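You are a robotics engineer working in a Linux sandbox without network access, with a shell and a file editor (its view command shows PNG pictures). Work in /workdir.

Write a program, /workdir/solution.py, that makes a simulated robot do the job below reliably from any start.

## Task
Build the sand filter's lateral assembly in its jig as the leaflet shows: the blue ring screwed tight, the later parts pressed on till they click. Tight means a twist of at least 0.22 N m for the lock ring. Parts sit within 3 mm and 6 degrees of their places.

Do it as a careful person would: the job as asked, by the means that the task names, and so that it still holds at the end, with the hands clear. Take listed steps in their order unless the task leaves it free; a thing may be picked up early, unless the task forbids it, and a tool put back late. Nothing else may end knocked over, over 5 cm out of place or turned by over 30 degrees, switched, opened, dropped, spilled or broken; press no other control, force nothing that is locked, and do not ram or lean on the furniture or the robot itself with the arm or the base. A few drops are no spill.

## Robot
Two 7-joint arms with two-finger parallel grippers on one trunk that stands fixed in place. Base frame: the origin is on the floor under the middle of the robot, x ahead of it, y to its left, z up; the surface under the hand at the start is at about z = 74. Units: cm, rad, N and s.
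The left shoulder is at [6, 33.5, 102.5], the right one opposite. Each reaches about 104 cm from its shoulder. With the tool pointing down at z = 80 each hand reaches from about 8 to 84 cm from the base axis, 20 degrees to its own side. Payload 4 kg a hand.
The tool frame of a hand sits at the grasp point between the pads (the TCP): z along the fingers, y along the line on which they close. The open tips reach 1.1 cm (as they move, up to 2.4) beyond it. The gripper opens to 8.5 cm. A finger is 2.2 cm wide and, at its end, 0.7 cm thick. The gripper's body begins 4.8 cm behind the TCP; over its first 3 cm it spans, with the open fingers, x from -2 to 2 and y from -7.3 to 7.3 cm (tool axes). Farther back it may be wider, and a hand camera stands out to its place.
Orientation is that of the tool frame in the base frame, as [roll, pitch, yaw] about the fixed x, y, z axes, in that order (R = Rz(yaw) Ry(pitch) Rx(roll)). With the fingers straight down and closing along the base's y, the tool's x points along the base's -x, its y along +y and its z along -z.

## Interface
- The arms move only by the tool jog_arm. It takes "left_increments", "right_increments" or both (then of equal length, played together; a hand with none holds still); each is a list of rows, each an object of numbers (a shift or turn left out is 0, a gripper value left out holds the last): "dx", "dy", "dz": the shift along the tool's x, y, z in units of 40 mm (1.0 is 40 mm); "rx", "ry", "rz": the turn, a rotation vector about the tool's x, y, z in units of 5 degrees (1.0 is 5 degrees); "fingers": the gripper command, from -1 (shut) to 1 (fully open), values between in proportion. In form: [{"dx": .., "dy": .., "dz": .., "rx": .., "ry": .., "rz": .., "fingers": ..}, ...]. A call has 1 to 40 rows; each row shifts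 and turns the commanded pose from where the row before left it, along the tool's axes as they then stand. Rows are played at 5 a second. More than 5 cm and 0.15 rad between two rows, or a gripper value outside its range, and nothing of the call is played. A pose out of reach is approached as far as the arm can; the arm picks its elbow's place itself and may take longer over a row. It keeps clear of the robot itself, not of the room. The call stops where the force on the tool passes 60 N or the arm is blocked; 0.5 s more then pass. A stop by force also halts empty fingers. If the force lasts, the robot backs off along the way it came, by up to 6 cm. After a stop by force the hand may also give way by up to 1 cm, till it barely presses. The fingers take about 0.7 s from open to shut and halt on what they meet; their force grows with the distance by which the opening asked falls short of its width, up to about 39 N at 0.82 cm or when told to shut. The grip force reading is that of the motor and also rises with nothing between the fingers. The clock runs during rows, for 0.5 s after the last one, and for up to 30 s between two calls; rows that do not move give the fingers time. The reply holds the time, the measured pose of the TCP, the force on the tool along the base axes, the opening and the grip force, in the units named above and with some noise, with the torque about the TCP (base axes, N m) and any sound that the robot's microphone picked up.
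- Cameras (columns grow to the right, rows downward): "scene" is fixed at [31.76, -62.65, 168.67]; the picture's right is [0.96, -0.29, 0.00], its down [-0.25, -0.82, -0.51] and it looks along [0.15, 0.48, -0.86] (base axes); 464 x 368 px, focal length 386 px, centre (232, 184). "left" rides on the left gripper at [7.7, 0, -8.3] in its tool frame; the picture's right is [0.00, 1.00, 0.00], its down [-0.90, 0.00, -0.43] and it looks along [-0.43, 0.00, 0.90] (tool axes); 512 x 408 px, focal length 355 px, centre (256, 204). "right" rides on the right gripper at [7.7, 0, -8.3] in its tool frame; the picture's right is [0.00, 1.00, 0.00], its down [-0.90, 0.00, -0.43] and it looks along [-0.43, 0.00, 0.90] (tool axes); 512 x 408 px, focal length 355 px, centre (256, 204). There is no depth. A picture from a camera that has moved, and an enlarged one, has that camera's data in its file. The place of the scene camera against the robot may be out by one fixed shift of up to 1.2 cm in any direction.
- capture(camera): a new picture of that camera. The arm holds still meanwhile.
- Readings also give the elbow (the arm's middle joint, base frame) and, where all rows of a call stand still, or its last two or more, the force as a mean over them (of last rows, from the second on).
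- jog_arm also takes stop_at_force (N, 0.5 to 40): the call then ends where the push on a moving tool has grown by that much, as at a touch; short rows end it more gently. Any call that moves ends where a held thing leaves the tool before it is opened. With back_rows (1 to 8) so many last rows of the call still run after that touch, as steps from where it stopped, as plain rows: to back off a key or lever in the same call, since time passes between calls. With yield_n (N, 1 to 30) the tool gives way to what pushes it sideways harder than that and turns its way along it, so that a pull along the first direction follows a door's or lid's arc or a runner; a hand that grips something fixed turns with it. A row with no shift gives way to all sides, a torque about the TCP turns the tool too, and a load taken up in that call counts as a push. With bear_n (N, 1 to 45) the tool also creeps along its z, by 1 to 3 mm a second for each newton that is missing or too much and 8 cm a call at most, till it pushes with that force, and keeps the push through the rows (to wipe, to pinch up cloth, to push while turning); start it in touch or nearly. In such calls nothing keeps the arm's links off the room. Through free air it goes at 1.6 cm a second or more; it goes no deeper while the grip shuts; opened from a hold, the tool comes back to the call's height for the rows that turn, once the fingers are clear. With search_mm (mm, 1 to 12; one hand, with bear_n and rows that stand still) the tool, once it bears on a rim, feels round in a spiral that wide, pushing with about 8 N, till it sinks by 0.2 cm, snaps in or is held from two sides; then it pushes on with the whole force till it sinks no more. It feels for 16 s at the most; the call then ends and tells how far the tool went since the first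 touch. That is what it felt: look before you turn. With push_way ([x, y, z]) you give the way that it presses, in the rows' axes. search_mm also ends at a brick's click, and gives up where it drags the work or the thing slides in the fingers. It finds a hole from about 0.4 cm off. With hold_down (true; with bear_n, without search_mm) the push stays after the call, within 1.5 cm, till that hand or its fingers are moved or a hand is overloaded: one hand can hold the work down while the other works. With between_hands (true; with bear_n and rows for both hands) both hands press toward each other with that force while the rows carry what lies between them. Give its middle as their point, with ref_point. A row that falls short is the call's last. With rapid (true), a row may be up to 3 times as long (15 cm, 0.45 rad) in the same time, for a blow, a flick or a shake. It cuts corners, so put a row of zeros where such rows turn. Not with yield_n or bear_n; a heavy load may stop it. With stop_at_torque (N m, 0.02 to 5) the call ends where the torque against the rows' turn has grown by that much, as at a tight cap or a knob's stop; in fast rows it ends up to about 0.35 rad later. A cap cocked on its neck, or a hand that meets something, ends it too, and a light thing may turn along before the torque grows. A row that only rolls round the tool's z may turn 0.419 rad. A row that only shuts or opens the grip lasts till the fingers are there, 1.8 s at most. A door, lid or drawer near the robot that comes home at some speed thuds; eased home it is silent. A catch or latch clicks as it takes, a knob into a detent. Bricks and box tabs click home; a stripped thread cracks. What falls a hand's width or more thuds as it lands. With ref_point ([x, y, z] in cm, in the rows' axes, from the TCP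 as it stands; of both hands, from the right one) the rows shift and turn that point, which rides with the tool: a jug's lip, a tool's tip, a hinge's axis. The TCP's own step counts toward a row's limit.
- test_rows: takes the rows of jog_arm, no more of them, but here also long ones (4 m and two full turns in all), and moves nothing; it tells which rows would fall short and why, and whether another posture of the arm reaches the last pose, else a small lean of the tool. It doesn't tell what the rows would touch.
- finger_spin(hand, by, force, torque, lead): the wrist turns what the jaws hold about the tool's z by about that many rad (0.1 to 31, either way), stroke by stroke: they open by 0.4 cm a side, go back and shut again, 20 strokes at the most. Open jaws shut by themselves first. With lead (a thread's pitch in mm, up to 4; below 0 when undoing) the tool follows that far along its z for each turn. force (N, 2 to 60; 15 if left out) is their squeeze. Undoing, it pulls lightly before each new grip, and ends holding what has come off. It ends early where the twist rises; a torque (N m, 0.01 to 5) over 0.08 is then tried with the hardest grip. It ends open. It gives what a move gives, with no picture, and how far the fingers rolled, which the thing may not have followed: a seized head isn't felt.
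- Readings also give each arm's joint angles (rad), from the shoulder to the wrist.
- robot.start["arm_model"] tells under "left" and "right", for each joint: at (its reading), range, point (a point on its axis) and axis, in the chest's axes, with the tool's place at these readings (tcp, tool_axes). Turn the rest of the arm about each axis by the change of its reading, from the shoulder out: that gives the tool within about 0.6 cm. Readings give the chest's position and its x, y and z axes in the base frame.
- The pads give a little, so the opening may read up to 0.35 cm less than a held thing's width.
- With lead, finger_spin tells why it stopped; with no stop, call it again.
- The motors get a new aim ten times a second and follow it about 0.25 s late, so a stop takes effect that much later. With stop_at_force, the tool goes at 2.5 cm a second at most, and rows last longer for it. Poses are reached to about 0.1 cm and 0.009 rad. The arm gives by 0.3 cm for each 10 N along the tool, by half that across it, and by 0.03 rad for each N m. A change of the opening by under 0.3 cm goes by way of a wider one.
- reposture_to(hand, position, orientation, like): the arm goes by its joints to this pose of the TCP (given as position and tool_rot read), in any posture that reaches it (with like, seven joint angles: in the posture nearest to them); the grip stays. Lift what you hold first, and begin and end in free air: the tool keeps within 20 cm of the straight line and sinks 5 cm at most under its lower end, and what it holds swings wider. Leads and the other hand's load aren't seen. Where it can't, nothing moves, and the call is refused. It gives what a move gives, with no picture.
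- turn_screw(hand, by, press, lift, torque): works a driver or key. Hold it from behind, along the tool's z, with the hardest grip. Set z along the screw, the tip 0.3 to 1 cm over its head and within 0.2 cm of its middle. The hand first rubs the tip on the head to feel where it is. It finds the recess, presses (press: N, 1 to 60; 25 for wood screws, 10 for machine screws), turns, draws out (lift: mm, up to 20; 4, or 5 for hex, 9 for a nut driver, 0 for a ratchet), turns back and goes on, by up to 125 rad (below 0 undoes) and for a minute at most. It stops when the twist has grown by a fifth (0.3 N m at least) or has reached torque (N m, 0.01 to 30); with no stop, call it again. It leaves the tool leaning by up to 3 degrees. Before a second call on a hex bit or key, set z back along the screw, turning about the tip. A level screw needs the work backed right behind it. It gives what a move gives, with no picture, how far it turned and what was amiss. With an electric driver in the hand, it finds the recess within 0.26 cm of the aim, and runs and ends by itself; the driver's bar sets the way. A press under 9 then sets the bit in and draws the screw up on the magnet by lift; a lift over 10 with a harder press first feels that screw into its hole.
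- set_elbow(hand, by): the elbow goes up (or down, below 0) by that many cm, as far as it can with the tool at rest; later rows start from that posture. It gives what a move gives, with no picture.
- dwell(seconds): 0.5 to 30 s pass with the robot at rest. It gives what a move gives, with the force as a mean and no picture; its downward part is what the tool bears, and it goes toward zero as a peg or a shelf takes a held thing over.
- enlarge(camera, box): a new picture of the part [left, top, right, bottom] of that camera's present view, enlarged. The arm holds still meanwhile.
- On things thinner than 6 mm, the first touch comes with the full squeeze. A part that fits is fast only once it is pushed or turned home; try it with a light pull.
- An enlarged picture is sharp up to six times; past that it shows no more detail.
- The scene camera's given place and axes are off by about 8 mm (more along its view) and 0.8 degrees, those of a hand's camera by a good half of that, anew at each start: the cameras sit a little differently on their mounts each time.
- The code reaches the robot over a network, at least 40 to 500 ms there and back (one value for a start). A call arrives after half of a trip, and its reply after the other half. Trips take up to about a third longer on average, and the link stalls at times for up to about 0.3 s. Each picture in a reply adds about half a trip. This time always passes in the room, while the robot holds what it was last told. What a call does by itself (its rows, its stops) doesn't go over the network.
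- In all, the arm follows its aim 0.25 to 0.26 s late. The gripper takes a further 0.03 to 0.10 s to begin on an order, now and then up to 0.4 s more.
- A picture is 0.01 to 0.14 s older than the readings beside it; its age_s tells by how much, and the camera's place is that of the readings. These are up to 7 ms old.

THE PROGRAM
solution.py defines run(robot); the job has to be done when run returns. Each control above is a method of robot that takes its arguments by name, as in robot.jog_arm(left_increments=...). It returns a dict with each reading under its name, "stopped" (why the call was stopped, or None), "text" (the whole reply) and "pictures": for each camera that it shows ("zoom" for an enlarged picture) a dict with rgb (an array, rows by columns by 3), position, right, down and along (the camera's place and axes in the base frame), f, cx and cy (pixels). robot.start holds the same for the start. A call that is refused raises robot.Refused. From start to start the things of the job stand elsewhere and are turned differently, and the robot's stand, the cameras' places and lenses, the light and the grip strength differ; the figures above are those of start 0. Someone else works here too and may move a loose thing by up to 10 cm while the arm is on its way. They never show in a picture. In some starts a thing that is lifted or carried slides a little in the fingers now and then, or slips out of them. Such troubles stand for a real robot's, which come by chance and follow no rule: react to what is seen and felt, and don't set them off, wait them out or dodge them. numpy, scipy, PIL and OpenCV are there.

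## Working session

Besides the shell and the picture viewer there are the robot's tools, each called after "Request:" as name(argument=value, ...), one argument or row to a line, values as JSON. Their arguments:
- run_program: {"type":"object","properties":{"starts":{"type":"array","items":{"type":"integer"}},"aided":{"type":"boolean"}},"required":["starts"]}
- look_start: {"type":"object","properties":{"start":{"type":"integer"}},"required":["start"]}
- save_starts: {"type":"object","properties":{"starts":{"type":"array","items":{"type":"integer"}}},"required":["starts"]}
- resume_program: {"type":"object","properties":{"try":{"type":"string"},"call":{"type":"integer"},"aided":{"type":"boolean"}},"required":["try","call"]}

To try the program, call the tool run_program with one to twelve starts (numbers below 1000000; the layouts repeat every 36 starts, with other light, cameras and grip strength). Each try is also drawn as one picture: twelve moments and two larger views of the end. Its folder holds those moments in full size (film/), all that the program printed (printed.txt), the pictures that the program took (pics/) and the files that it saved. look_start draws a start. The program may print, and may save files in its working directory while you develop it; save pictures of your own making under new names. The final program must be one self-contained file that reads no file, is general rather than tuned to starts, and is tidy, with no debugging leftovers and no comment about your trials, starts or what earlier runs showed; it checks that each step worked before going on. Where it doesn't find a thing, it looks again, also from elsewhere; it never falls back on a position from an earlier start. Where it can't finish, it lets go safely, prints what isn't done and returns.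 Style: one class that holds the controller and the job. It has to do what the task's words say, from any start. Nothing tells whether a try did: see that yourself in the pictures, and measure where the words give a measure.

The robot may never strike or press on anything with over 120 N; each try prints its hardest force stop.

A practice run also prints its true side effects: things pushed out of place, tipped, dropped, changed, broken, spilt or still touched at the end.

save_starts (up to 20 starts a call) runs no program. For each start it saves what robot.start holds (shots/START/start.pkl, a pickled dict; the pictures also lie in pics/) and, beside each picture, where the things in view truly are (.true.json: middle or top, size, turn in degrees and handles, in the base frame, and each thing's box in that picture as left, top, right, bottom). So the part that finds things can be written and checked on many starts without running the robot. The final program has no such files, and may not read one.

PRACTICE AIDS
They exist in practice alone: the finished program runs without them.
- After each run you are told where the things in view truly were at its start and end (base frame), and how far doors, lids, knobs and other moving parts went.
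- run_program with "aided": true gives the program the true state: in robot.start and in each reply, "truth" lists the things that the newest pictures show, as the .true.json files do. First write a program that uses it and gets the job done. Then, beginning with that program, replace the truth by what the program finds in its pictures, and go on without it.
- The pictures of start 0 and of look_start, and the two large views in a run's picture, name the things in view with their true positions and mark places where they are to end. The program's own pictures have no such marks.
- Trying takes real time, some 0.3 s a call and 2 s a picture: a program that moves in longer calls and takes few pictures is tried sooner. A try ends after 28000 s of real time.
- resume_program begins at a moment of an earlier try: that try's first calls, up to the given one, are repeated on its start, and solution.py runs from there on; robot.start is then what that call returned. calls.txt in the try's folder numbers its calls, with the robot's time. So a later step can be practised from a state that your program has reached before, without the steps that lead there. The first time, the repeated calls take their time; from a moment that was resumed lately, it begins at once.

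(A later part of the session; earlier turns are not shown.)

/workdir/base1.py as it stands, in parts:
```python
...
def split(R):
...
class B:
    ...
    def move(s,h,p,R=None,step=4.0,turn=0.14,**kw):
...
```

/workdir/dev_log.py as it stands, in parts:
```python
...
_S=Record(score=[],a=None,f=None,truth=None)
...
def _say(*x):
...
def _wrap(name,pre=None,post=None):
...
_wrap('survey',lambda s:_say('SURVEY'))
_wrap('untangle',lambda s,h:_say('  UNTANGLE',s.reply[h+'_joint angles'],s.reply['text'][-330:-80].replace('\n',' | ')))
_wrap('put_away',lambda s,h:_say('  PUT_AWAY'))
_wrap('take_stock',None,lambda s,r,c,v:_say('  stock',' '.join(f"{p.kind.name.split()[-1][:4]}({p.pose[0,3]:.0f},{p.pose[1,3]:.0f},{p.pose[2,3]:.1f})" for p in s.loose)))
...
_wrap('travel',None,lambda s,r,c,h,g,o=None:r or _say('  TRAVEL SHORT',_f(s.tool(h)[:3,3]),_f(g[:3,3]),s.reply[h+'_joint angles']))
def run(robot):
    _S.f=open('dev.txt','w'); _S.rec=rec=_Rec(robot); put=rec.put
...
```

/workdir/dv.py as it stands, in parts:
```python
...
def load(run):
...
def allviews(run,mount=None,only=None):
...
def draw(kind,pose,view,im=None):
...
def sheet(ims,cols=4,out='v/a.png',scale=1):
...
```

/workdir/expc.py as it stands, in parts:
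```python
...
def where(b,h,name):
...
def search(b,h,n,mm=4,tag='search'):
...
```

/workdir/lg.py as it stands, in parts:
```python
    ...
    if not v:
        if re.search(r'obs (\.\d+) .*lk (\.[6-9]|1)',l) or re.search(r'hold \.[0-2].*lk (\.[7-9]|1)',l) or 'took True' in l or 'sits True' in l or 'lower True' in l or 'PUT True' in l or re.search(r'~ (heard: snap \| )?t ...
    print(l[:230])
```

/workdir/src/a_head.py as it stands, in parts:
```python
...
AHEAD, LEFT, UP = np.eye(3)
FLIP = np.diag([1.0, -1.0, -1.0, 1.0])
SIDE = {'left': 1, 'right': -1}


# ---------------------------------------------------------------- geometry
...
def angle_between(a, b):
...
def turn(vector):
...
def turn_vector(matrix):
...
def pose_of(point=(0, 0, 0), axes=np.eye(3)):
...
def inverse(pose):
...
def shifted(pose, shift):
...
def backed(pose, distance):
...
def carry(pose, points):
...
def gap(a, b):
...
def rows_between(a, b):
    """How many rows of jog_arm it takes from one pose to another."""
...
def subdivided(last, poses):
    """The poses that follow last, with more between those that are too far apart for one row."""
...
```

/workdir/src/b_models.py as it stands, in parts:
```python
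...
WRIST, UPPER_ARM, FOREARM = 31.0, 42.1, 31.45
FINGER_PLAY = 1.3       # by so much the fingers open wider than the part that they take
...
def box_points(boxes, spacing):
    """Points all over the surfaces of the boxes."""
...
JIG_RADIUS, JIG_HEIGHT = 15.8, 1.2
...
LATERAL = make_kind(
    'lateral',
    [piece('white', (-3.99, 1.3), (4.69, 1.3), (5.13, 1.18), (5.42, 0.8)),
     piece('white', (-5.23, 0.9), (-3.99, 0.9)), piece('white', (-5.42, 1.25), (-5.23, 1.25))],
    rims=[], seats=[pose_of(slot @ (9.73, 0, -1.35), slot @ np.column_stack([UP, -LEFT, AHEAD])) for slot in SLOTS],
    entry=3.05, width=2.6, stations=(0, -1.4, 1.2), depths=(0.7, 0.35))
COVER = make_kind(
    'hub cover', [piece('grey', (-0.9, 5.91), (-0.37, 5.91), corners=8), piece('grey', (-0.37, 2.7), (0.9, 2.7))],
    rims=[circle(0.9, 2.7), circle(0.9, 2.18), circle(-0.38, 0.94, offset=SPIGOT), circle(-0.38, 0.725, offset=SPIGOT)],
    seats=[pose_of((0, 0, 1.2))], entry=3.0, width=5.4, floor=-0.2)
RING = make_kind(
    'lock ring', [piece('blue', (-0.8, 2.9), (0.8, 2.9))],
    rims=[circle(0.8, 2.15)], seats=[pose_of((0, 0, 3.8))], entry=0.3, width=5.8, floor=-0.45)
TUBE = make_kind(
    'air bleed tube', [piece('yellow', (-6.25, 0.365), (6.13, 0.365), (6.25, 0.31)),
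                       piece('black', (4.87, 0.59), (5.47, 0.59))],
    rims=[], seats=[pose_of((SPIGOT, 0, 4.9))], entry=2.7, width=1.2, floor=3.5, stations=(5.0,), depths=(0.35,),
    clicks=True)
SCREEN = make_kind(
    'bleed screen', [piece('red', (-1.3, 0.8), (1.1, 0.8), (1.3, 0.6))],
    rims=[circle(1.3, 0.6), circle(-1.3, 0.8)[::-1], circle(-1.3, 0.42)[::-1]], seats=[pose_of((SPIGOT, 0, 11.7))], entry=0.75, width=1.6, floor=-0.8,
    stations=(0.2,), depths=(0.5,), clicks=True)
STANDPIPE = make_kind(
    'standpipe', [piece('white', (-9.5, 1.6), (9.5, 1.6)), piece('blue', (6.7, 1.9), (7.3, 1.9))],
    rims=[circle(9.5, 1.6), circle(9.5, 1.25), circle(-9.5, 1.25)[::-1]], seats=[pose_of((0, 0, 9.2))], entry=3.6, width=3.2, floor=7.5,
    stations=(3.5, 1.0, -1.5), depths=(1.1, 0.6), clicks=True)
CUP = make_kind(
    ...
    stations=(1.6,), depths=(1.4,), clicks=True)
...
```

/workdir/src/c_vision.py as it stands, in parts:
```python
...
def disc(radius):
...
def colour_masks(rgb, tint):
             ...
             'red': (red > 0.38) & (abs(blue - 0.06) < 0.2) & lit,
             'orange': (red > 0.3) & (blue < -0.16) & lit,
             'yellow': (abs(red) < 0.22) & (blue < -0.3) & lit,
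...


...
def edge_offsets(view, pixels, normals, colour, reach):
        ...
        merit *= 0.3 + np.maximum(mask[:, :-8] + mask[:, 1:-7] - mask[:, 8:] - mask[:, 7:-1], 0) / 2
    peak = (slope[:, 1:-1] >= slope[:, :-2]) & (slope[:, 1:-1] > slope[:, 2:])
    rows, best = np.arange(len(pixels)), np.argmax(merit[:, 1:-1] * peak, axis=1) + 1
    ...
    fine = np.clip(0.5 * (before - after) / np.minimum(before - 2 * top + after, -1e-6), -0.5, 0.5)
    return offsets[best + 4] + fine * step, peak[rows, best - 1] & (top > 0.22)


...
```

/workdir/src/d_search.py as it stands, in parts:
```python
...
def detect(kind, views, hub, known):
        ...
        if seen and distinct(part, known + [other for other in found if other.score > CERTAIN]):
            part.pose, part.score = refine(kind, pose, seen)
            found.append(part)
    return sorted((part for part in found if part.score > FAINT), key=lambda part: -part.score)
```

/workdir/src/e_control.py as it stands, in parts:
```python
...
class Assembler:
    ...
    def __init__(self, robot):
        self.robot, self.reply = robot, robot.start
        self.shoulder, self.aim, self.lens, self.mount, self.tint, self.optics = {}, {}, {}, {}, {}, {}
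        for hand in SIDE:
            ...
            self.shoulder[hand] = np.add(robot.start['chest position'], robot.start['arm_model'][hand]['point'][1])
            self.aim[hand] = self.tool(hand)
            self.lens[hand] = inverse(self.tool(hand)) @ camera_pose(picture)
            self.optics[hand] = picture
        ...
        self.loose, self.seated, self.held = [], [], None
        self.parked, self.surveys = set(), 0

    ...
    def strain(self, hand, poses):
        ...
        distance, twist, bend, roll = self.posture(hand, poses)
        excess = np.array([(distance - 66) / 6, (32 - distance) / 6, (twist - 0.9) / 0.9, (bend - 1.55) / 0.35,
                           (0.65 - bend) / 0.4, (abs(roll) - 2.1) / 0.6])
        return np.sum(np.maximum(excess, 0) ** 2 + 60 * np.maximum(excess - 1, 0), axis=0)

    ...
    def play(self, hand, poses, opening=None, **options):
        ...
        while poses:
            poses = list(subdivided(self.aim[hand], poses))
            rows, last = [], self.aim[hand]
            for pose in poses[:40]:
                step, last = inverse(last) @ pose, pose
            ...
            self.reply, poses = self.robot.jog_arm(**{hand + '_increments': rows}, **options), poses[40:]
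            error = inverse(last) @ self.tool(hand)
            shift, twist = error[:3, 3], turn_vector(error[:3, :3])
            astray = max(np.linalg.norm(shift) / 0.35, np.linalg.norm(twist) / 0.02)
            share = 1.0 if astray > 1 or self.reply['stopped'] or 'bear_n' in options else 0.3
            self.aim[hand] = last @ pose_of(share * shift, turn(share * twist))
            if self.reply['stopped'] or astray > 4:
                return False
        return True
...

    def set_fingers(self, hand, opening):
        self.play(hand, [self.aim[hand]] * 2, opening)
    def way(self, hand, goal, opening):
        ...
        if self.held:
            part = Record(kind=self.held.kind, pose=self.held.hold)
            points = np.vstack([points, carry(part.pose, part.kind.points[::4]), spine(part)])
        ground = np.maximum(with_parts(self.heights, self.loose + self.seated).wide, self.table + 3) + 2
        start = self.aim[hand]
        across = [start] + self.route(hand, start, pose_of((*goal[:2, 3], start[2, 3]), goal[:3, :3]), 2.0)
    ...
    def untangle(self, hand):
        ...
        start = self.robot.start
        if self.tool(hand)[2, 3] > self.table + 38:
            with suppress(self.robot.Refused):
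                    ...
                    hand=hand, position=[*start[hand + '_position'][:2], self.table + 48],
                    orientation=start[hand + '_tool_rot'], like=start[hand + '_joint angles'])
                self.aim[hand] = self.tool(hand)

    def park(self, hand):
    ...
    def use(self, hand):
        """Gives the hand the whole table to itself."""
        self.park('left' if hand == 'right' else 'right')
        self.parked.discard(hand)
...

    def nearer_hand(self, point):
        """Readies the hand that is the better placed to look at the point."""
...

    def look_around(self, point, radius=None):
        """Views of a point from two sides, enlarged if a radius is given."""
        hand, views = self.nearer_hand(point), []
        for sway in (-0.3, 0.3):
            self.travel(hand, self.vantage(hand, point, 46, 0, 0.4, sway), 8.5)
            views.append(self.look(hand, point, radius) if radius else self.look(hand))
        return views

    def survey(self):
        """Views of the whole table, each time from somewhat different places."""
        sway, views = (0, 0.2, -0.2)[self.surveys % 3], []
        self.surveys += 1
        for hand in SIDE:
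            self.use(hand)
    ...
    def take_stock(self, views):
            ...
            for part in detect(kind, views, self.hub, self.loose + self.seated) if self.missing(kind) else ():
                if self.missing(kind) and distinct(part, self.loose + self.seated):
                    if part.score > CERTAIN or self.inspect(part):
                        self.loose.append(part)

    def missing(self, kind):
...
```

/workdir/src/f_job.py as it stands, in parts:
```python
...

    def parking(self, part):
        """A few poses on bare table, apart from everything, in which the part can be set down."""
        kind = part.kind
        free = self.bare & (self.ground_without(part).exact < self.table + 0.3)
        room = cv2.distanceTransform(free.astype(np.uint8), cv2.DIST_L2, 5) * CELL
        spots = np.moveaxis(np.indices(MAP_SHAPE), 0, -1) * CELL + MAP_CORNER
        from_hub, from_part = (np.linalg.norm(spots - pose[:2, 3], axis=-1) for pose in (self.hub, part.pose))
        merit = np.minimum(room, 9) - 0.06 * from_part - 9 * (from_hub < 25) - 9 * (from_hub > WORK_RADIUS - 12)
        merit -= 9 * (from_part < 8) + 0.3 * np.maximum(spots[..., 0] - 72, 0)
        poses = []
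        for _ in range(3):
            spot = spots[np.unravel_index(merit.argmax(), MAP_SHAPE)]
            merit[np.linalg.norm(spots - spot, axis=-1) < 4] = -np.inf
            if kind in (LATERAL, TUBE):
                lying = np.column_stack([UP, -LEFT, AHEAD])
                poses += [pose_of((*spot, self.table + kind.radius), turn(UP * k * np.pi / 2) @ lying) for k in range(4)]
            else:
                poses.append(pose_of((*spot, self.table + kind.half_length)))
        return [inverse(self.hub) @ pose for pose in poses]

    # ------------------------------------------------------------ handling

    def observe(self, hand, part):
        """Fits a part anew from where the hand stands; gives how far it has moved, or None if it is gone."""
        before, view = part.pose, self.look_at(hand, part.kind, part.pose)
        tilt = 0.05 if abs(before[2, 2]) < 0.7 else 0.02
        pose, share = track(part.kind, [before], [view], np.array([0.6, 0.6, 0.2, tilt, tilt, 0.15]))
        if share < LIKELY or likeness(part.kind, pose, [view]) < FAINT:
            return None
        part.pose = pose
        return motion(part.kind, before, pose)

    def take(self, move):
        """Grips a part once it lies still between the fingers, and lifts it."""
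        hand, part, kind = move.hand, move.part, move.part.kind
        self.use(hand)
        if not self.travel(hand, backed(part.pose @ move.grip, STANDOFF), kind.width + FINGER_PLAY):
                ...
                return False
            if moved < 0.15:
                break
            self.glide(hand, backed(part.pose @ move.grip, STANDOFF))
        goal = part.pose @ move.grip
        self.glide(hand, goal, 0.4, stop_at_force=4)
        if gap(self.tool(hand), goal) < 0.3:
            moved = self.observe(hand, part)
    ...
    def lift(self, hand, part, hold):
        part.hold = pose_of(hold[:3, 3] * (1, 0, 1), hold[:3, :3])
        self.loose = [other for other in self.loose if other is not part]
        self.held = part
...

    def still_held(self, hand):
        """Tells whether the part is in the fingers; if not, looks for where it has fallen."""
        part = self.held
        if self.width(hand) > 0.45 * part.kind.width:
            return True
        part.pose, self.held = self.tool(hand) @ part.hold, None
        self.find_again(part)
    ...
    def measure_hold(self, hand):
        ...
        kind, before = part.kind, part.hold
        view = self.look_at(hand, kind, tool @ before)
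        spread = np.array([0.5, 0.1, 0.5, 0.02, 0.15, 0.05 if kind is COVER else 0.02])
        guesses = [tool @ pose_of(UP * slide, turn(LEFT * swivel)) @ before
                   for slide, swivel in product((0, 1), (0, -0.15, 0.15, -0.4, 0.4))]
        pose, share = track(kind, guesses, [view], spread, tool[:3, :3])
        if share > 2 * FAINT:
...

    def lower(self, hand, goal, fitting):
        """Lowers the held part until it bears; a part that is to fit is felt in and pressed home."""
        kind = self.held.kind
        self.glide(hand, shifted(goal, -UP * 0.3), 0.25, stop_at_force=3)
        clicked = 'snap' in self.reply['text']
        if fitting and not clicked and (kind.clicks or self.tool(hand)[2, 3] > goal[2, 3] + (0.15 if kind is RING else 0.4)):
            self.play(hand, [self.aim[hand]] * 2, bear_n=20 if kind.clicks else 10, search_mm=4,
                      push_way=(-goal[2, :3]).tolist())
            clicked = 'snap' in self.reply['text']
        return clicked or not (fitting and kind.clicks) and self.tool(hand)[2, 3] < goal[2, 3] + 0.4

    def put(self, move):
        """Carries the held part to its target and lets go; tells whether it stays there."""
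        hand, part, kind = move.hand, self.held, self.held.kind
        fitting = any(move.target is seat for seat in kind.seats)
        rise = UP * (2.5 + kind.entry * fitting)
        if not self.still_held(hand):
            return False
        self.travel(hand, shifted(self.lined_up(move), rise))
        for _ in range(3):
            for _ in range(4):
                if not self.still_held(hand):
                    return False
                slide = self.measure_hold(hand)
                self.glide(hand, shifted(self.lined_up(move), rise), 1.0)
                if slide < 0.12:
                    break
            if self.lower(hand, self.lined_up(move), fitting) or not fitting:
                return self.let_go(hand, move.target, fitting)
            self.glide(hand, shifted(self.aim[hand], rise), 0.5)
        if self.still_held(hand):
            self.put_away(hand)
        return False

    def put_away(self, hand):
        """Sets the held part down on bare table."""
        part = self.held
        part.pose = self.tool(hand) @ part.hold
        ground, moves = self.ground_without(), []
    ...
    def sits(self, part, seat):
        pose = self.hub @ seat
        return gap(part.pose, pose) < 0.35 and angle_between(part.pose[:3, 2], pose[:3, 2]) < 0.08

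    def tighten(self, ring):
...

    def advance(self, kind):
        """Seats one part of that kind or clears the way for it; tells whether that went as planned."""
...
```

View /workdir/v/a.png

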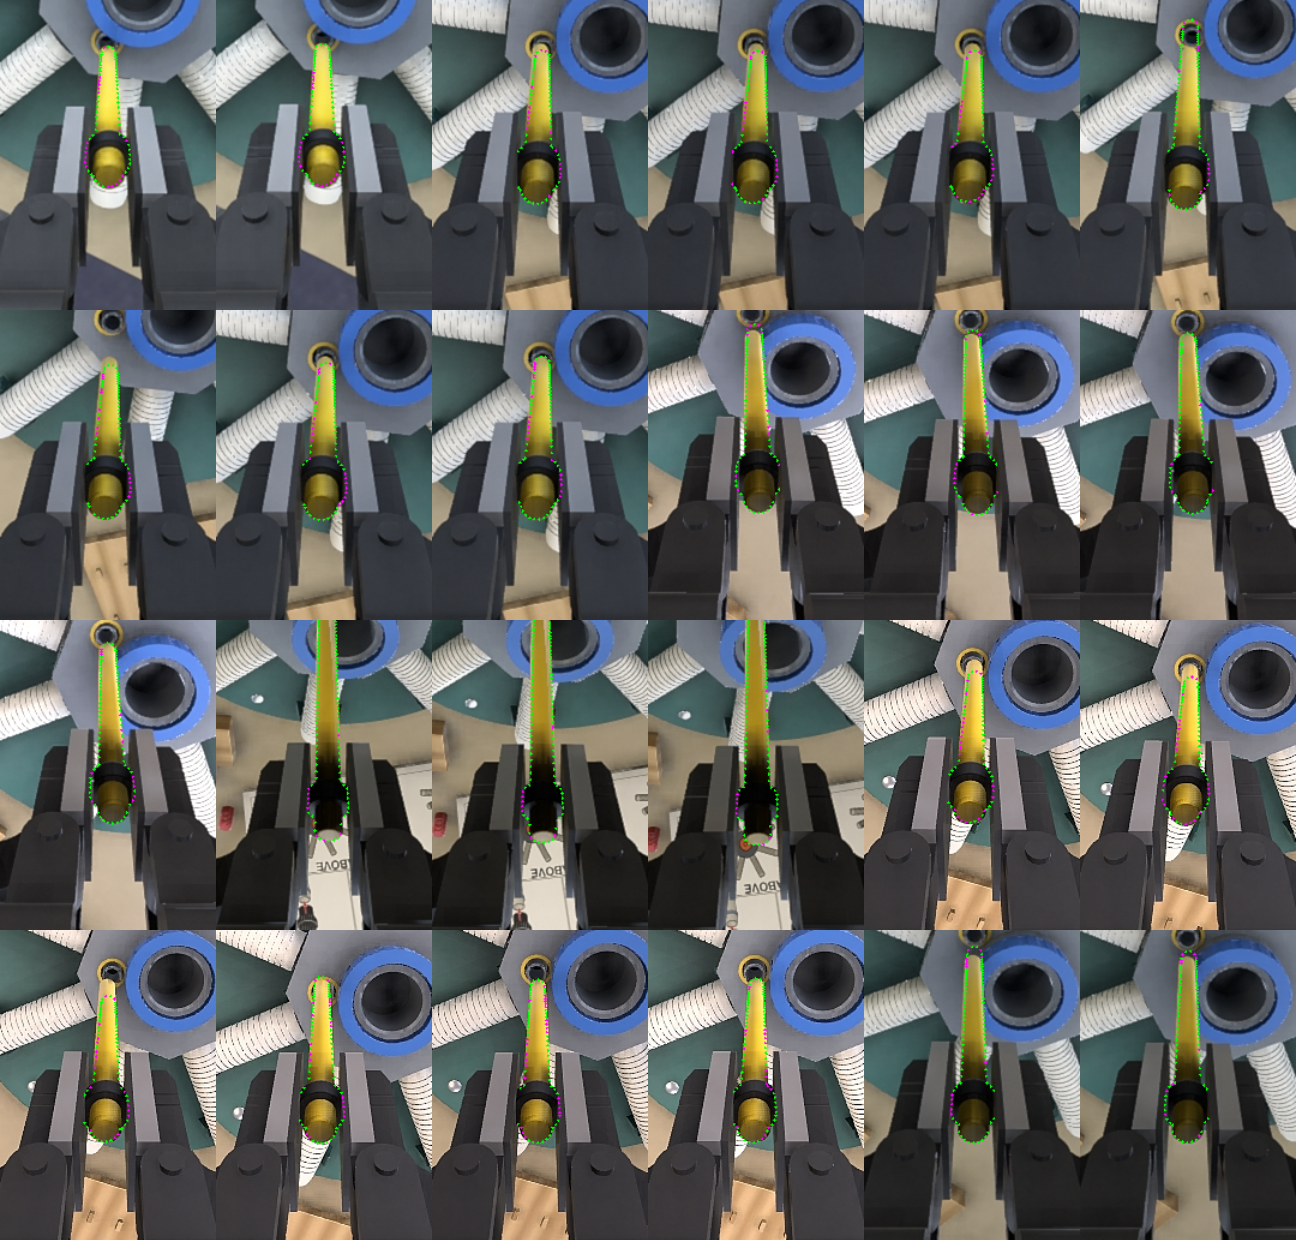

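```bash
cd /workdir && cp -r src src_018 && python3 - <<'EOF'
import re
def sub(f,a,b,n=1):
    s=open('src/'+f).read(); assert s.count(a)>=1,(f,a); 
    if n==1: assert s.count(a)==1,(f,a,s.count(a))
    open('src/'+f,'w').write(s.replace(a,b))
E,J='e_control.py','f_job.py'
sub(E,"self.shoulder, self.aim, self.lens, self.mount, self.tint, self.optics = {}, {}, {}, {}, {}, {}","self.shoulder, self.lens, self.mount, self.tint, self.optics = {}, {}, {}, {}, {}")
sub(E,"            self.aim[hand] = self.tool(hand)\n            self.lens","            self.lens")
sub(E,"                    orientation=start[hand + '_tool_rot'], like=start[hand + '_joint angles'])\n                self.aim[hand] = self.tool(hand)\n","                    orientation=start[hand + '_tool_rot'], like=start[hand + '_joint angles'])\n")
sub(E,'''            poses = list(subdivided(self.aim[hand], poses))
            rows, last = [], self.aim[hand]
''','''            rows, last = [], self.tool(hand)
            poses = list(subdivided(last, poses))
''')
sub(E,'''            error = inverse(last) @ self.tool(hand)
            shift, twist = error[:3, 3], turn_vector(error[:3, :3])
            astray = max(np.linalg.norm(shift) / 0.35, np.linalg.norm(twist) / 0.02)
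            share = 1.0 if astray > 1 or self.reply['stopped'] or 'bear_n' in options else 0.3
            self.aim[hand] = last @ pose_of(share * shift, turn(share * twist))
            if self.reply['stopped'] or astray > 4:
''','''            if self.reply['stopped'] or rows_between(last, self.tool(hand)) > 0.4:
''')
sub(E,'''    def set_fingers(self''','''    def settle(self, hand, goal, tolerance=0.1):
        """Takes up the play in the joints: nudges the tool until it stands at a goal close by."""
        for _ in range(3):
            error = inverse(goal) @ self.tool(hand)
            if np.hypot(gap(goal, self.tool(hand)), 6 * np.linalg.norm(turn_vector(error[:3, :3]))) > tolerance:
                self.glide(hand, goal, 1.0)

    def set_fingers(self''')
sub(J,"            self.aim[hand] = self.tool(hand)\n","")
for f in (E,J): sub(f,"self.aim[hand]","self.tool(hand)",0)
# held part as a full box
sub(E,'''            part = Record(kind=self.held.kind, pose=self.held.hold)
            points = np.vstack([points, carry(part.pose, part.kind.points[::4]), spine(part)])
        ground = np.maximum(with_parts(self.heights, self.loose + self.seated).wide, self.table + 3) + 2
''','''            corner = self.held.kind.points.max(axis=0)
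            points = np.vstack([points, carry(self.held.hold, box_points([(-corner, corner)], 1.5))])
        ground = np.maximum(with_parts(self.heights, self.loose + self.seated).wide, self.table + 3) + 2.5
''')
# the other arm
sub(E,'''        excess = np.array([(distance - 66) / 6, (32 - distance) / 6, (twist - 0.9) / 0.9, (bend - 1.55) / 0.35,
                           (0.65 - bend) / 0.4, (abs(roll) - 2.1) / 0.6])
''','''        from_other = poses[..., :2, 3] - self.shoulder[OTHER[hand]][:2]
        room = np.minimum(*(np.linalg.norm(from_other - back * poses[..., :2, 2], axis=-1) for back in (0, WRIST)))
        excess = np.array([(distance - 66) / 6, (32 - distance) / 6, (twist - 0.9) / 0.9, (bend - 1.55) / 0.35,
                           (0.65 - bend) / 0.4, (abs(roll) - 2.1) / 0.6, (38 - room) / 10])
''')
sub('a_head.py',"SIDE = {'left': 1, 'right': -1}\n","SIDE = {'left': 1, 'right': -1}\nOTHER = {'left': 'right', 'right': 'left'}\n")
sub(E,"self.park('left' if hand == 'right' else 'right')","self.park(OTHER[hand])")
a=open('src/'+E).read(); i=a.index('    def nearer_hand'); j=a.index('    def survey')
a=a[:i]+'''    def look_around(self, point, radius=None):
        """Views of a point from two sides by the better placed hand, enlarged if a radius is given."""
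        poses = {hand: np.array([self.vantage(hand, point, 46, 0, 0.4, sway) for sway in (-0.3, 0.3)]) for hand in SIDE}
        hand = min(SIDE, key=lambda hand: self.strain(hand, poses[hand]).sum() + 0.7 * (hand in self.parked)
                   - 0.03 * SIDE[hand] * point[1])
        self.use(hand)
        views = []
        for pose in poses[hand]:
            self.travel(hand, pose, 8.5)
            views.append(self.look(hand, point, radius) if radius else self.look(hand))
        return views

'''+a[j:]
open('src/'+E,'w').write(a)
sub(E,"self.tool(hand)[2, 3] > self.table + 38","self.tool(hand)[2, 3] > self.table + 35")
# colours
sub('c_vision.py',"""'orange': (red > 0.3) & (blue < -0.16) & lit,""","""'orange': (red > np.where(rgb[..., 0] > 244, 0.16, 0.3)) & (blue < -0.11) & lit,""")
EOF
python3 - <<'EOF'
from dv import *
V=allviews('018_start15',only={45,47,341,343,349,351,393,395})+allviews('018_start15',only={2,4,7,9})
ims=[]
for v in V:
    im=v.rgb.copy(); e=cv2.morphologyEx(v.masks['orange'],cv2.MORPH_GRADIENT,disc(1)); im[e>0]=(0,255,0); ims.append(im)
    print(v.rgb[...,0].max(), np.percentile(v.rgb[...,0][tints(v.rgb)[0]>0.3],[10,50,90]))
sheet(ims,4,scale=0.6)
EOF
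```

```text
255 [245. 255. 255.]
255 [231. 248. 250.]
255 [245. 255. 255.]
255 [247. 255. 255.]
255 [244. 255. 255.]
255 [244. 255. 255.]
255 [229. 252. 253.]
255 [242. 255. 255.]
255 [109. 167. 196.]
255 [117. 234. 255.]
```

View /workdir/v/a.png

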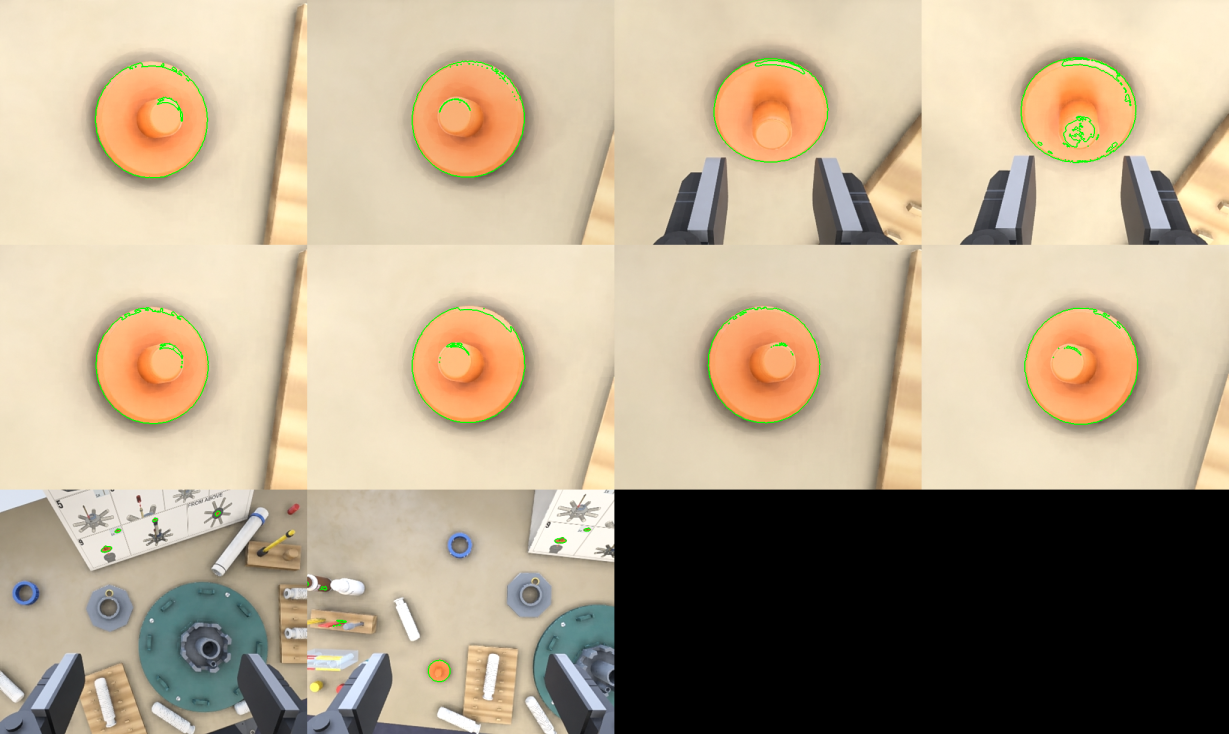

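```bash
cd /workdir && sed -i "s/(blue < -0.11) \& lit,/(blue < -0.08) \& lit,/" src/c_vision.py && python3 - <<'EOF'
from dv import *
R=[]
for f in sorted(glob.glob('shots/*/start.pkl'),key=lambda f:int(f.split('/')[1])):
    s=pickle.load(open(f,'rb'))
    for h in SIDE:
        rgb=np.asarray(s['pictures'][h]['rgb']); t=table_tint([rgb]); r,b,l=tints(rgb); m=np.hypot(r-t[0],b-t[1])<0.04
        R.append((f.split('/')[1]+h[0],int(np.median(l[m])),round(float(t[0]),2),round(float(t[1]),2),round(m.mean(),2)))
print(sorted(R,key=lambda r:r[1]))
EOF
```

```text
[('19r', 111, 0.09, -0.14, np.float64(0.35)), ('13r', 113, 0.11, -0.2, np.float64(0.32)), ('0r', 126, 0.03, -0.14, np.float64(0.33)), ('3r', 130, 0.07, -0.14, np.float64(0.29)), ('3l', 132, 0.08, -0.13, np.float64(0.52)), ('1r', 134, 0.08, -0.17, np.float64(0.32)), ('13l', 135, 0.07, -0.16, np.float64(0.43)), ('8r', 137, 0.08, -0.17, np.float64(0.32)), ('14r', 138, 0.04, -0.09, np.float64(0.34)), ('17r', 138, 0.07, -0.18, np.float64(0.35)), ('5r', 141, 0.11, -0.19, np.float64(0.34)), ('16r', 141, 0.08, -0.14, np.float64(0.34)), ('9l', 142, 0.05, -0.14, np.float64(0.43)), ('7r', 143, 0.03, -0.13, np.float64(0.32)), ('12r', 143, 0.02, -0.08, np.float64(0.34)), ('5l', 145, 0.09, -0.16, np.float64(0.48)), ('10r', 145, 0.11, -0.16, np.float64(0.36)), ('1l', 147, 0.06, -0.16, np.float64(0.38)), ('4r', 147, 0.04, -0.08, np.float64(0.3)), ('18l', 147, 0.03, -0.12, np.float64(0.5)), ('0l', 149, 0.04, -0.12, np.float64(0.41)), ('2r', 149, 0.05, -0.16, np.float64(0.31)), ('11r', 150, 0.09, -0.2, np.float64(0.4)), ('11l', 151, 0.06, -0.16, np.float64(0.48)), ('6l', 152, 0.07, -0.13, np.float64(0.41)), ('14l', 152, 0.08, -0.11, np.float64(0.59)), ('6r', 153, 0.03, -0.14, np.float64(0.34)), ('7l', 153, 0.04, -0.13, np.float64(0.48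)), ('8l', 153, 0.07, -0.15, np.float64(0.53)), ('10l', 153, 0.05, -0.13, np.float64(0.5)), ('18r', 153, 0.06, -0.15, np.float64(0.3)), ('12l', 154, 0.05, -0.12, np.float64(0.34)), ('17l', 154, 0.07, -0.15, np.float64(0.51)), ('4l', 157, 0.05, -0.09, np.float64(0.43)), ('2l', 160, 0.05, -0.14, np.float64(0.37)), ('16l', 161, 0.07, -0.12, np.float64(0.29)), ('9r', 164, 0.05, -0.14, np.float64(0.36)), ('19l', 165, 0.09, -0.14, np.float64(0.53)), ('15l', 169, 0.07, -0.13, np.float64(0.49)), ('15r', 179, 0.14, -0.19, np.float64(0.29))]
```

```bash
cd /workdir && cat > ed.py <<'EOF'
def sub(f,a,b,n=1):
    s=open('src/'+f).read(); assert s.count(a)>=1,(f,a)
    if n==1: assert s.count(a)==1,(f,a,s.count(a))
    open('src/'+f,'w').write(s.replace(a,b))
def swap(f,start,end,new):
    s=open('src/'+f).read(); i=s.index(start); j=s.index(end,i) if end else len(s)
    open('src/'+f,'w').write(s[:i]+new+s[j:])
E,J,S,V,M,T,H='e_control.py','f_job.py','d_search.py','c_vision.py','b_models.py','d_terrain.py','a_head.py'
EOF
python3 - <<'EOF'
from ed import *
swap(J,'    def parking','    # ------------------------------------------------------------ handling','''    def parking(self, part):
        """A few poses on bare table, apart from everything, in which the part can be set down."""
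        kind = part.kind
        free = self.bare & (self.ground_without(part).exact < self.table + 0.3)
        room = cv2.distanceTransform(free.astype(np.uint8), cv2.DIST_L2, 5) * CELL
        spots = np.moveaxis(np.indices(MAP_SHAPE), 0, -1) * CELL + MAP_CORNER
        from_hub, from_part = (np.linalg.norm(spots - pose[:2, 3], axis=-1) for pose in (self.hub, part.pose))
        merit = np.minimum(room, 9) - 0.06 * from_part - 9 * (from_hub < 25) - 9 * (from_hub > WORK_RADIUS - 12)
        merit -= 9 * (from_part < 8) + 0.3 * np.maximum(spots[..., 0] - 72, 0)
        poses, lying = [], np.column_stack([UP, -LEFT, AHEAD])
        for _ in range(3):
            index = np.unravel_index(merit.argmax(), MAP_SHAPE)
            spot = spots[index]
            merit[np.linalg.norm(spots - spot, axis=-1) < 4] = -np.inf
            if kind not in (LATERAL, TUBE):
                poses.append(pose_of((*spot, self.table + kind.half_length)))
            if kind in (LATERAL, TUBE) or kind in (SCREEN, CUP, STANDPIPE) and part.pose[2, 2] < -0.7:
                poses += [pose_of((*spot, self.table + kind.radius), turn(UP * k * np.pi / 2) @ lying) for k in range(4)]
        return [inverse(self.hub) @ pose for pose in poses]

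    def next_move(self, kind):
        """The move that seats a part of that kind, or one that makes this much easier."""
        part, seats = self.easiest([part for part in self.loose if part.kind is kind]), self.open_seats(kind)
        moves = [self.plan(part, seats)]
        if moves[0].cost > TOUCHING / 2:
            for target in self.parking(part):
                later = Record(kind=kind, pose=self.hub @ target, shunned=[])
                moves.append(self.plan(part, [target]))
                moves[-1].cost += self.plan(later, seats[:2], without=part).cost + 5
            for other in self.loose:
                if other is not part and min(gap(other.pose, part.pose), gap(other.pose, self.hub)) < 22:
                    moves.append(self.plan(other, self.parking(other)))
                    moves[-1].cost += self.plan(part, seats, without=other).cost + 2
        return min(moves, key=lambda move: move.cost)

''')
sub(J,"            index = np.unravel_index(merit.argmax(), MAP_SHAPE)\n            spot = spots[index]\n","            spot = spots[np.unravel_index(merit.argmax(), MAP_SHAPE)]\n")
sub(J,'''            if moved < 0.15:
                break
            self.glide(hand, backed(part.pose @ move.grip, STANDOFF))
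        goal = part.pose @ move.grip
        self.glide(hand, goal, 0.4, stop_at_force=4)
        if gap''','''            self.settle(hand, backed(part.pose @ move.grip, STANDOFF), 0.2)
            if moved < 0.25:
                break
        goal = part.pose @ move.grip
        if self.glide(hand, goal, 0.4, stop_at_force=4):
            self.settle(hand, goal, 0.12)
        if gap''')
sub(J,"        part.hold = pose_of(hold[:3, 3] * (1, 0, 1), hold[:3, :3])\n","        part.hand, part.hold = hand, pose_of(hold[:3, 3] * (1, 0, 1), hold[:3, :3])\n")
sub(J,'''        view = self.look_at(hand, kind, tool @ before)
''','''        views, tip = [self.look_at(hand, kind, tool @ before)], carry(tool @ before, -UP * kind.half_length)
        if kind in (TUBE, STANDPIPE) and visible(views[0], tip[None])[0]:
            views.append(self.look(hand, tip, kind.radius + 2.2))
''')
sub(J,"track(kind, guesses, [view], spread, tool[:3, :3])","track(kind, guesses, views, spread, tool[:3, :3])")
swap(J,'    def lower','    def put_away','''    def lower(self, hand, goal, fitting):
        """Lowers the held part until it bears; a part that is to fit is felt in and pressed home."""
        kind = self.held.kind
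        above = shifted(goal, UP * (0.8 + kind.entry * fitting))
        if not self.glide(hand, above, 0.5, stop_at_force=3):
            return False
        self.settle(hand, above, 0.08)
        self.glide(hand, shifted(goal, -UP * 0.45), 0.25, stop_at_force=3)
        clicked = 'snap' in self.reply['text']
        if fitting and not clicked and (kind.clicks or self.tool(hand)[2, 3] > goal[2, 3] + (0.15 if kind is RING else 0.4)):
            self.play(hand, [self.tool(hand)] * 2, bear_n=20 if kind.clicks else 10, search_mm=4,
                      push_way=(-goal[2, :3]).tolist())
            clicked = 'snap' in self.reply['text']
        return clicked or not (fitting and kind.clicks) and self.tool(hand)[2, 3] < goal[2, 3] + 0.4

    def put(self, move):
        """Carries the held part to its target and lets go; tells whether it stays there."""
        hand, kind = move.hand, self.held.kind
        fitting = any(move.target is seat for seat in kind.seats)
        rise = UP * ((5.5 if kind is TUBE else 2.5) + kind.entry * fitting)
        for _ in range(3):
            if self.width(hand) > 0.45 * kind.width and gap(self.tool(hand), shifted(self.lined_up(move), rise)) > 2:
                self.travel(hand, shifted(self.lined_up(move), rise))
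            for _ in range(4):
                if not self.still_held(hand):
                    return False
                above, slide = shifted(self.lined_up(move), rise), self.measure_hold(hand)
                if slide < 0.15:
                    break
                self.glide(hand, shifted(self.lined_up(move), rise), 1.0)
            if self.lower(hand, self.lined_up(move), fitting) or not fitting:
                return self.let_go(hand, move.target, fitting)
            self.glide(hand, shifted(self.tool(hand), rise), 0.5)
        if self.still_held(hand):
            self.put_away(hand)
        return False

''')
EOF
sed -n '/def put(/,/def sits/p' src/f_job.py
```

```text
    def put(self, move):
        """Carries the held part to its target and lets go; tells whether it stays there."""
        hand, kind = move.hand, self.held.kind
        fitting = any(move.target is seat for seat in kind.seats)
        rise = UP * ((5.5 if kind is TUBE else 2.5) + kind.entry * fitting)
        for _ in range(3):
            if self.width(hand) > 0.45 * kind.width and gap(self.tool(hand), shifted(self.lined_up(move), rise)) > 2:
                self.travel(hand, shifted(self.lined_up(move), rise))
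            for _ in range(4):
                if not self.still_held(hand):
                    return False
                above, slide = shifted(self.lined_up(move), rise), self.measure_hold(hand)
                if slide < 0.15:
                    break
                self.glide(hand, shifted(self.lined_up(move), rise), 1.0)
            if self.lower(hand, self.lined_up(move), fitting) or not fitting:
                return self.let_go(hand, move.target, fitting)
            self.glide(hand, shifted(self.tool(hand), rise), 0.5)
        if self.still_held(hand):
            self.put_away(hand)
        return False

    def put_away(self, hand):
        """Sets the held part down on bare table."""
        part = self.held
        part.pose = self.tool(hand) @ part.hold
        ground, moves = self.ground_without(), []
        for target in self.parking(part):
            puts = self.hub_seen_by[hand] @ target @ SPINS[:1 if part.kind is COVER else None] @ inverse(part.hold)
            cost = self.effort(hand, puts, ground, part.kind.width)
            moves.append(Record(hand=hand, target=target, put=puts[cost.argmin()], cost=cost.min()))
        self.put(min(moves, key=lambda move: move.cost))

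    def let_go(self, hand, target, fitting):
        """Opens the fingers, draws back and looks whether the part is at its target."""
        part, self.held = self.held, None
        part.pose, part.shunned = self.tool(hand) @ part.hold, []
        self.set_fingers(hand, part.kind.width + FINGER_PLAY)
        self.glide(hand, backed(self.tool(hand), STANDOFF), 0.8)
        self.loose.append(part)
        there = self.observe(hand, part) is not None
        if fitting and not (there and self.sits(part, target)):
            there = self.inspect(part)
        if not there:
            self.find_again(part)
        elif fitting and self.sits(part, target):
            part.seat = target
            self.seated.append(self.loose.pop())
            return True
        return there and not fitting

    def sits(self, part, seat):
```

```bash
cd /workdir && python3 - <<'EOF'
from ed import *
swap(J,'    def put(','    def sits','''    def hover(self, move, rise):
        """Brings the held part over its target, allowing for how it sits in the fingers; tells whether it is there."""
        hand, arrived = move.hand, False
        for _ in range(4):
            if not self.still_held(hand):
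                return False
            goal = shifted(self.lined_up(move), rise)
            arrived = self.glide(hand, goal, 1.0) if rows_between(self.tool(hand), goal) < 1 else self.travel(hand, goal)
            if arrived and self.grasps(hand) and self.measure_hold(hand) < 0.15:
                break
        return self.still_held(hand) and arrived

    def put(self, move):
        """Carries the held part to its target and lets go; tells whether it stays there."""
        hand, kind = move.hand, self.held.kind
        fitting = any(move.target is seat for seat in kind.seats)
        rise = UP * ((5.5 if kind is TUBE else 2.5) + kind.entry * fitting)
        for _ in range(3):
            if not self.hover(move, rise):
                break
            if self.lower(hand, self.lined_up(move), fitting) or not fitting:
                return self.let_go(move.target if fitting else None)
            self.glide(hand, shifted(self.tool(hand), rise), 0.5)
        return False

    def put_away(self):
        """Sets the held part down on bare table or, failing that, gently on whatever is under it."""
        part, hand = self.held, self.held.hand
        part.pose = self.tool(hand) @ part.hold
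        ground, moves = self.ground_without(), []
        for target in self.parking(part):
            puts = self.hub_seen_by[hand] @ target @ SPINS[:1 if part.kind is COVER else None] @ inverse(part.hold)
            cost = self.effort(hand, puts, ground, part.kind.width)
            moves.append(Record(hand=hand, target=target, put=puts[cost.argmin()], cost=cost.min()))
        for move in sorted(moves, key=lambda move: move.cost)[:3]:
            if self.held:
                self.put(move)
        if self.held:
            tool = self.tool(hand)
            self.glide(hand, shifted(tool, UP * (self.table - tool[2, 3])), 0.5, stop_at_force=3)
            self.let_go(None)

    def let_go(self, seat):
        """Opens the fingers and draws back; tells whether the part stays where it was put, be it in a seat."""
        part, hand, self.held = self.held, self.held.hand, None
        part.pose, part.shunned = self.tool(hand) @ part.hold, []
        self.set_fingers(hand, part.kind.width + FINGER_PLAY)
        self.glide(hand, backed(self.tool(hand), STANDOFF), 0.8)
        self.loose.append(part)
        there = self.observe(hand, part) is not None
        if seat is not None:
            clicked_home = part.kind.clicks and gap(part.pose, self.hub @ seat) < 1
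            if clicked_home or there and self.sits(part, seat) or (there := self.inspect(part)) and self.sits(part, seat):
                self.count_seated(part, seat)
                return True
        if not there:
            self.find_again(part)
        return there and seat is None

    def count_seated(self, part, seat):
        part.seat, part.pose = seat, self.hub @ seat
        self.loose = [other for other in self.loose if other is not part]
        self.seated.append(part)

''')
sub(J,'''    def still_held(self, hand):
        """Tells whether the part is in the fingers; if not, looks for where it has fallen."""
        part = self.held
        if self.width(hand) > 0.45 * part.kind.width:
            return True
''','''    def grasps(self, hand):
        return self.width(hand) > 0.45 * self.held.kind.width

    def still_held(self, hand):
        """Tells whether the part is in the fingers; if not, looks for where it has fallen."""
        if self.grasps(hand):
            return True
        part = self.held
''')
swap(J,'    def advance','def run(robot)','''    def search(self, kind):
        """Looks for a missing part all over the table; if that fails, moves a fallen standpipe that may hide it."""
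        self.map_all(self.survey())
        for part in self.loose:
            if self.missing(kind) and part.kind is STANDPIPE and abs(part.pose[2, 2]) < 0.7:
                return self.carry_out(self.plan(part, self.parking(part)))

    def carry_out(self, move):
        if self.take(move) and not self.put(move) and self.held:
            self.put_away()

    def advance(self, kind):
        """Does one thing toward seating the parts of that kind: finds one, clears the way for it or seats it."""
        parts = [part for part in self.loose if part.kind is kind]
        for part, seat in product(parts, self.open_seats(kind)):
            if not kind.clicks and self.sits(part, seat):
                return self.count_seated(part, seat)
        return self.carry_out(self.next_move(kind)) if parts else self.search(kind)

    def review(self, kind):
        """Looks the seated parts of that kind over; those no longer in their places count as loose again."""
        views = self.look_around(self.hub[:3, 3], JIG_RADIUS)
        for part in [part for part in self.seated if part.kind is kind]:
            part.pose, score = refine(kind, part.pose, views)
            if not (score > LIKELY and self.sits(part, part.seat) or self.inspect(part) and self.sits(part, part.seat)):
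                self.seated = [other for other in self.seated if other is not part]
                self.find_again(part)

    def build(self):
        """Does the leaflet's steps in their order, each only when the one before it is done."""
        if not self.get_bearings():
            return
        for kind in KINDS:
            for _ in range(2 * len(kind.seats) + PATIENCE):
                if self.open_seats(kind):
                    self.advance(kind)
                    if kind is LATERAL and not self.open_seats(kind):
                        self.review(kind)
            if self.open_seats(kind) or kind is RING and not self.tighten(self.seated[-1]):
                return
            self.done.append(kind.name)

    def run(self):
        try:
            self.build()
        except (self.robot.Refused, ValueError, cv2.error) as trouble:
            print('The work had to stop:', trouble)
        with suppress(self.robot.Refused, ValueError, cv2.error):
            if self.held:
                self.put_away()
            for hand in SIDE:
                self.park(hand)
        undone = [kind.name for kind in KINDS if kind.name not in self.done]
        print('Not done: ' + ', '.join(undone) if undone else 'The assembly is complete.')


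''')
sub(J,'''        pose = self.hub @ seat
        return gap(part.pose, pose) < 0.35 and angle_between(part.pose[:3, 2], pose[:3, 2]) < 0.08
''','''        error = inverse(self.hub @ seat) @ part.pose
        skew = np.linalg.norm(turn_vector(error[:3, :3])) if part.kind is COVER else angle_between(error[:3, 2], UP)
        return np.linalg.norm(error[:3, 3]) < 0.35 and skew < 0.08
''')
sub(E,"self.parked, self.surveys = set(), 0","self.parked, self.surveys, self.done = set(), 0, []")
sub(E,'''                if self.missing(kind) and distinct(part, self.loose + self.seated):
                    if part.score > CERTAIN or self.inspect(part):
                        self.loose.append(part)
''','''                known = self.loose + self.seated
                if self.missing(kind) and distinct(part, known):
                    if part.score > CERTAIN or self.inspect(part) and distinct(part, known):
                        self.loose.append(part)
''')
sub(S,'''            part.pose, part.score = refine(kind, pose, seen)
''','''            part.pose, score = refine(kind, pose, seen)
            part.score = score if len(seen) > 1 else min(score, CERTAIN)
''')
s=open('dev_log.py').read()
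s=s.replace("_wrap('put_away',lambda s,h:_say('  PUT_AWAY'))","_wrap('put_away',lambda s:_say('  PUT_AWAY'))\n_wrap('review',lambda s,k:_say('REVIEW'))\n_wrap('settle',lambda s,h,g,t=0:(_S.rec.n,gap(s.tool(h),g)),lambda s,r,c,h,g,t=0:_S.rec.n>c[0] and _say('  settle',_S.rec.n-c[0],round(c[1],2),round(gap(s.tool(h),g),2)))")
s=s.replace("s.reply['text'][-330:-80].replace('\\n',' | ')","' '.join(l for l in s.reply['text'].split('\\n') if 'reach' in l or 'stopped' in l)[-110:]")
open('dev_log.py','w').write(s)
s=open('lg.py').read(); s=s.replace("or 'took True' in l","or re.search(r'settle \\d \\S+ \\.[01]',l) or 'took True' in l"); open('lg.py','w').write(s)
EOF
cat > t18.py <<'EOF'
from t17 import *
import t17
def test(kindname,runs):
    E=[]
    kind=K[kindname]
    for run in runs:
        for v,H,t,f in holds(run,kindname):
            if not t: continue
            tc=carry(inverse(v.tool),np.array(t['centre']))
            if kind is COVER: continue
            G=pose_of((0.1,0,0.1),turn(LEFT*0.03))@H
            spread=np.array([0.5, 0.1, 0.5, 0.02, 0.15, 0.02])
            p,s=t17.track(kind,[v.tool@G],[v],spread,v.tool[:3,:3])
            E.append([*(inverse(v.tool)@p)[:3,3]-tc,s])
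    E=np.array(E); print(kindname,len(E),'mean',E.mean(0),'sd',E.std(0),'max',abs(E[:,:3]).max(0))
runs=[f'018_start{i}' for i in (2,8,10,11,15,17)]
for k in ('air bleed tube','bleed screen','standpipe','diffuser cup','sand shield','lock ring','lateral'): test(k,runs)
EOF
python3 t18.py; cp src/c_vision.py /tmp/cv.py; python3 - <<'EOF'
from ed import *
sub(V,"peak = (slope[:, 1:-1] >= slope[:, :-2]) & (slope[:, 1:-1] > slope[:, 2:])","peak = (slope[:, 1:-1] >= slope[:, :-2]) & (slope[:, 1:-1] > np.maximum(slope[:, 2:], 0.22))")
sub(V,"peak[rows, best - 1] & (top > 0.22)","peak[rows, best - 1]")
EOF
echo; python3 t18.py
```

```text
air bleed tube 26 mean [ 0.195  0.002 -0.019  0.831] sd [0.178 0.072 0.174 0.058] max [0.605 0.12  0.376]
bleed screen 6 mean [-0.111  0.046  0.12   0.847] sd [0.176 0.051 0.271 0.066] max [0.469 0.123 0.702]
standpipe 13 mean [0.036 0.032 0.003 0.812] sd [0.123 0.036 0.082 0.098] max [0.237 0.106 0.122]
diffuser cup 6 mean [0.033 0.017 0.137 0.672] sd [0.134 0.053 0.11  0.098] max [0.249 0.083 0.241]
sand shield 8 mean [ 0.045 -0.006  0.005  0.975] sd [0.056 0.051 0.048 0.017] max [0.137 0.096 0.097]
lock ring 8 mean [ 0.045 -0.009  0.016  0.95 ] sd [0.087 0.066 0.047 0.018] max [0.164 0.117 0.088]
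lateral 65 mean [ 0.046 -0.02  -0.087  0.932] sd [0.063 0.068 0.062 0.032] max [0.207 0.136 0.204]

air bleed tube 26 mean [ 0.195  0.002 -0.019  0.83 ] sd [0.178 0.072 0.174 0.061] max [0.605 0.12  0.376]
bleed screen 6 mean [-0.109  0.047  0.119  0.848] sd [0.176 0.052 0.273 0.069] max [0.467 0.123 0.706]
standpipe 13 mean [0.035 0.032 0.004 0.813] sd [0.122 0.037 0.081 0.099] max [0.238 0.106 0.122]
diffuser cup 6 mean [0.038 0.017 0.131 0.674] sd [0.127 0.054 0.107 0.101] max [0.25  0.082 0.241]
sand shield 8 mean [ 0.045 -0.006  0.005  0.975] sd [0.056 0.051 0.048 0.017] max [0.137 0.096 0.097]
lock ring 8 mean [ 0.045 -0.009  0.016  0.95 ] sd [0.087 0.066 0.047 0.019] max [0.164 0.117 0.088]
lateral 65 mean [ 0.046 -0.02  -0.088  0.931] sd [0.063 0.068 0.062 0.032] max [0.209 0.136 0.204]
```

```bash
cd /workdir && python3 - <<'EOF'
from t17 import *
ims=[]
for kn in ('bleed screen','diffuser cup'):
  for run in [f'018_start{i}' for i in (2,10,11,15,17)]:
    for v,H,t,f in holds(run,kn):
        tc=carry(inverse(v.tool),np.array(t['centre']))
        print(run,v.n,H[:3,3],H[:3,2].round(2),'true',tc.round(2),t['tilt'],'err',(H[:3,3]-tc).round(2))
        ims.append(draw(K[kn],v.tool@H,v)[100:,100:410])
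sheet(ims,4)
EOF
```

```text
018_start2 281 [0.13 0.05 1.89] [ 0.18 -0.01 -0.98] true [0.03 0.05 1.9 ] 0 err [ 0.1  -0.   -0.01]
018_start10 255 [-0.01  0.05  2.13] [ 0.31  0.   -0.95] true [ 0.09 -0.03  2.07] 2 err [-0.1   0.08  0.06]
018_start10 257 [0.05 0.07 2.08] [ 0.32  0.01 -0.95] true [ 0.16 -0.06  2.06] 1 err [-0.11  0.13  0.02]
018_start11 271 [-0.08  0.02  2.1 ] [-0.49 -0.   -0.87] true [-0.01  0.01  2.06] 1 err [-0.07  0.01  0.04]
018_start15 270 [ 0.16 -0.04  1.81] [ 0.18 -0.02 -0.98] true [ 0.15 -0.01  1.97] 1 err [ 0.01 -0.03 -0.16]
018_start17 270 [0.14 0.03 1.75] [ 0.17 -0.01 -0.99] true [ 0.16 -0.04  1.73] 0 err [-0.02  0.07  0.02]
018_start2 310 [-0.08  0.01  2.79] [ 0.18  0.01 -0.98] true [-0.19  0.06  2.76] 0 err [ 0.11 -0.05  0.03]
018_start10 288 [-0.03  0.05  2.47] [ 0.01 -0.   -1.  ] true [-0.06  0.03  2.57] 0 err [ 0.03  0.02 -0.1 ]
018_start11 303 [0.4  0.08 2.94] [-0.34  0.   -0.94] true [ 0.46 -0.03  2.92] 0 err [-0.06  0.11  0.02]
018_start11 305 [0.41 0.05 2.93] [-0.34  0.   -0.94] true [ 0.47 -0.03  2.93] 0 err [-0.06  0.08 -0.  ]
018_start15 311 [ 0.15 -0.03  2.73] [ 0.   -0.01 -1.  ] true [ 0.13 -0.    2.82] 0 err [ 0.02 -0.03 -0.09]
018_start17 301 [ 0.   -0.03  2.67] [ 0. -0. -1.] true [-0.01 -0.03  2.68] 0 err [ 0.01  0.   -0.01]
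```

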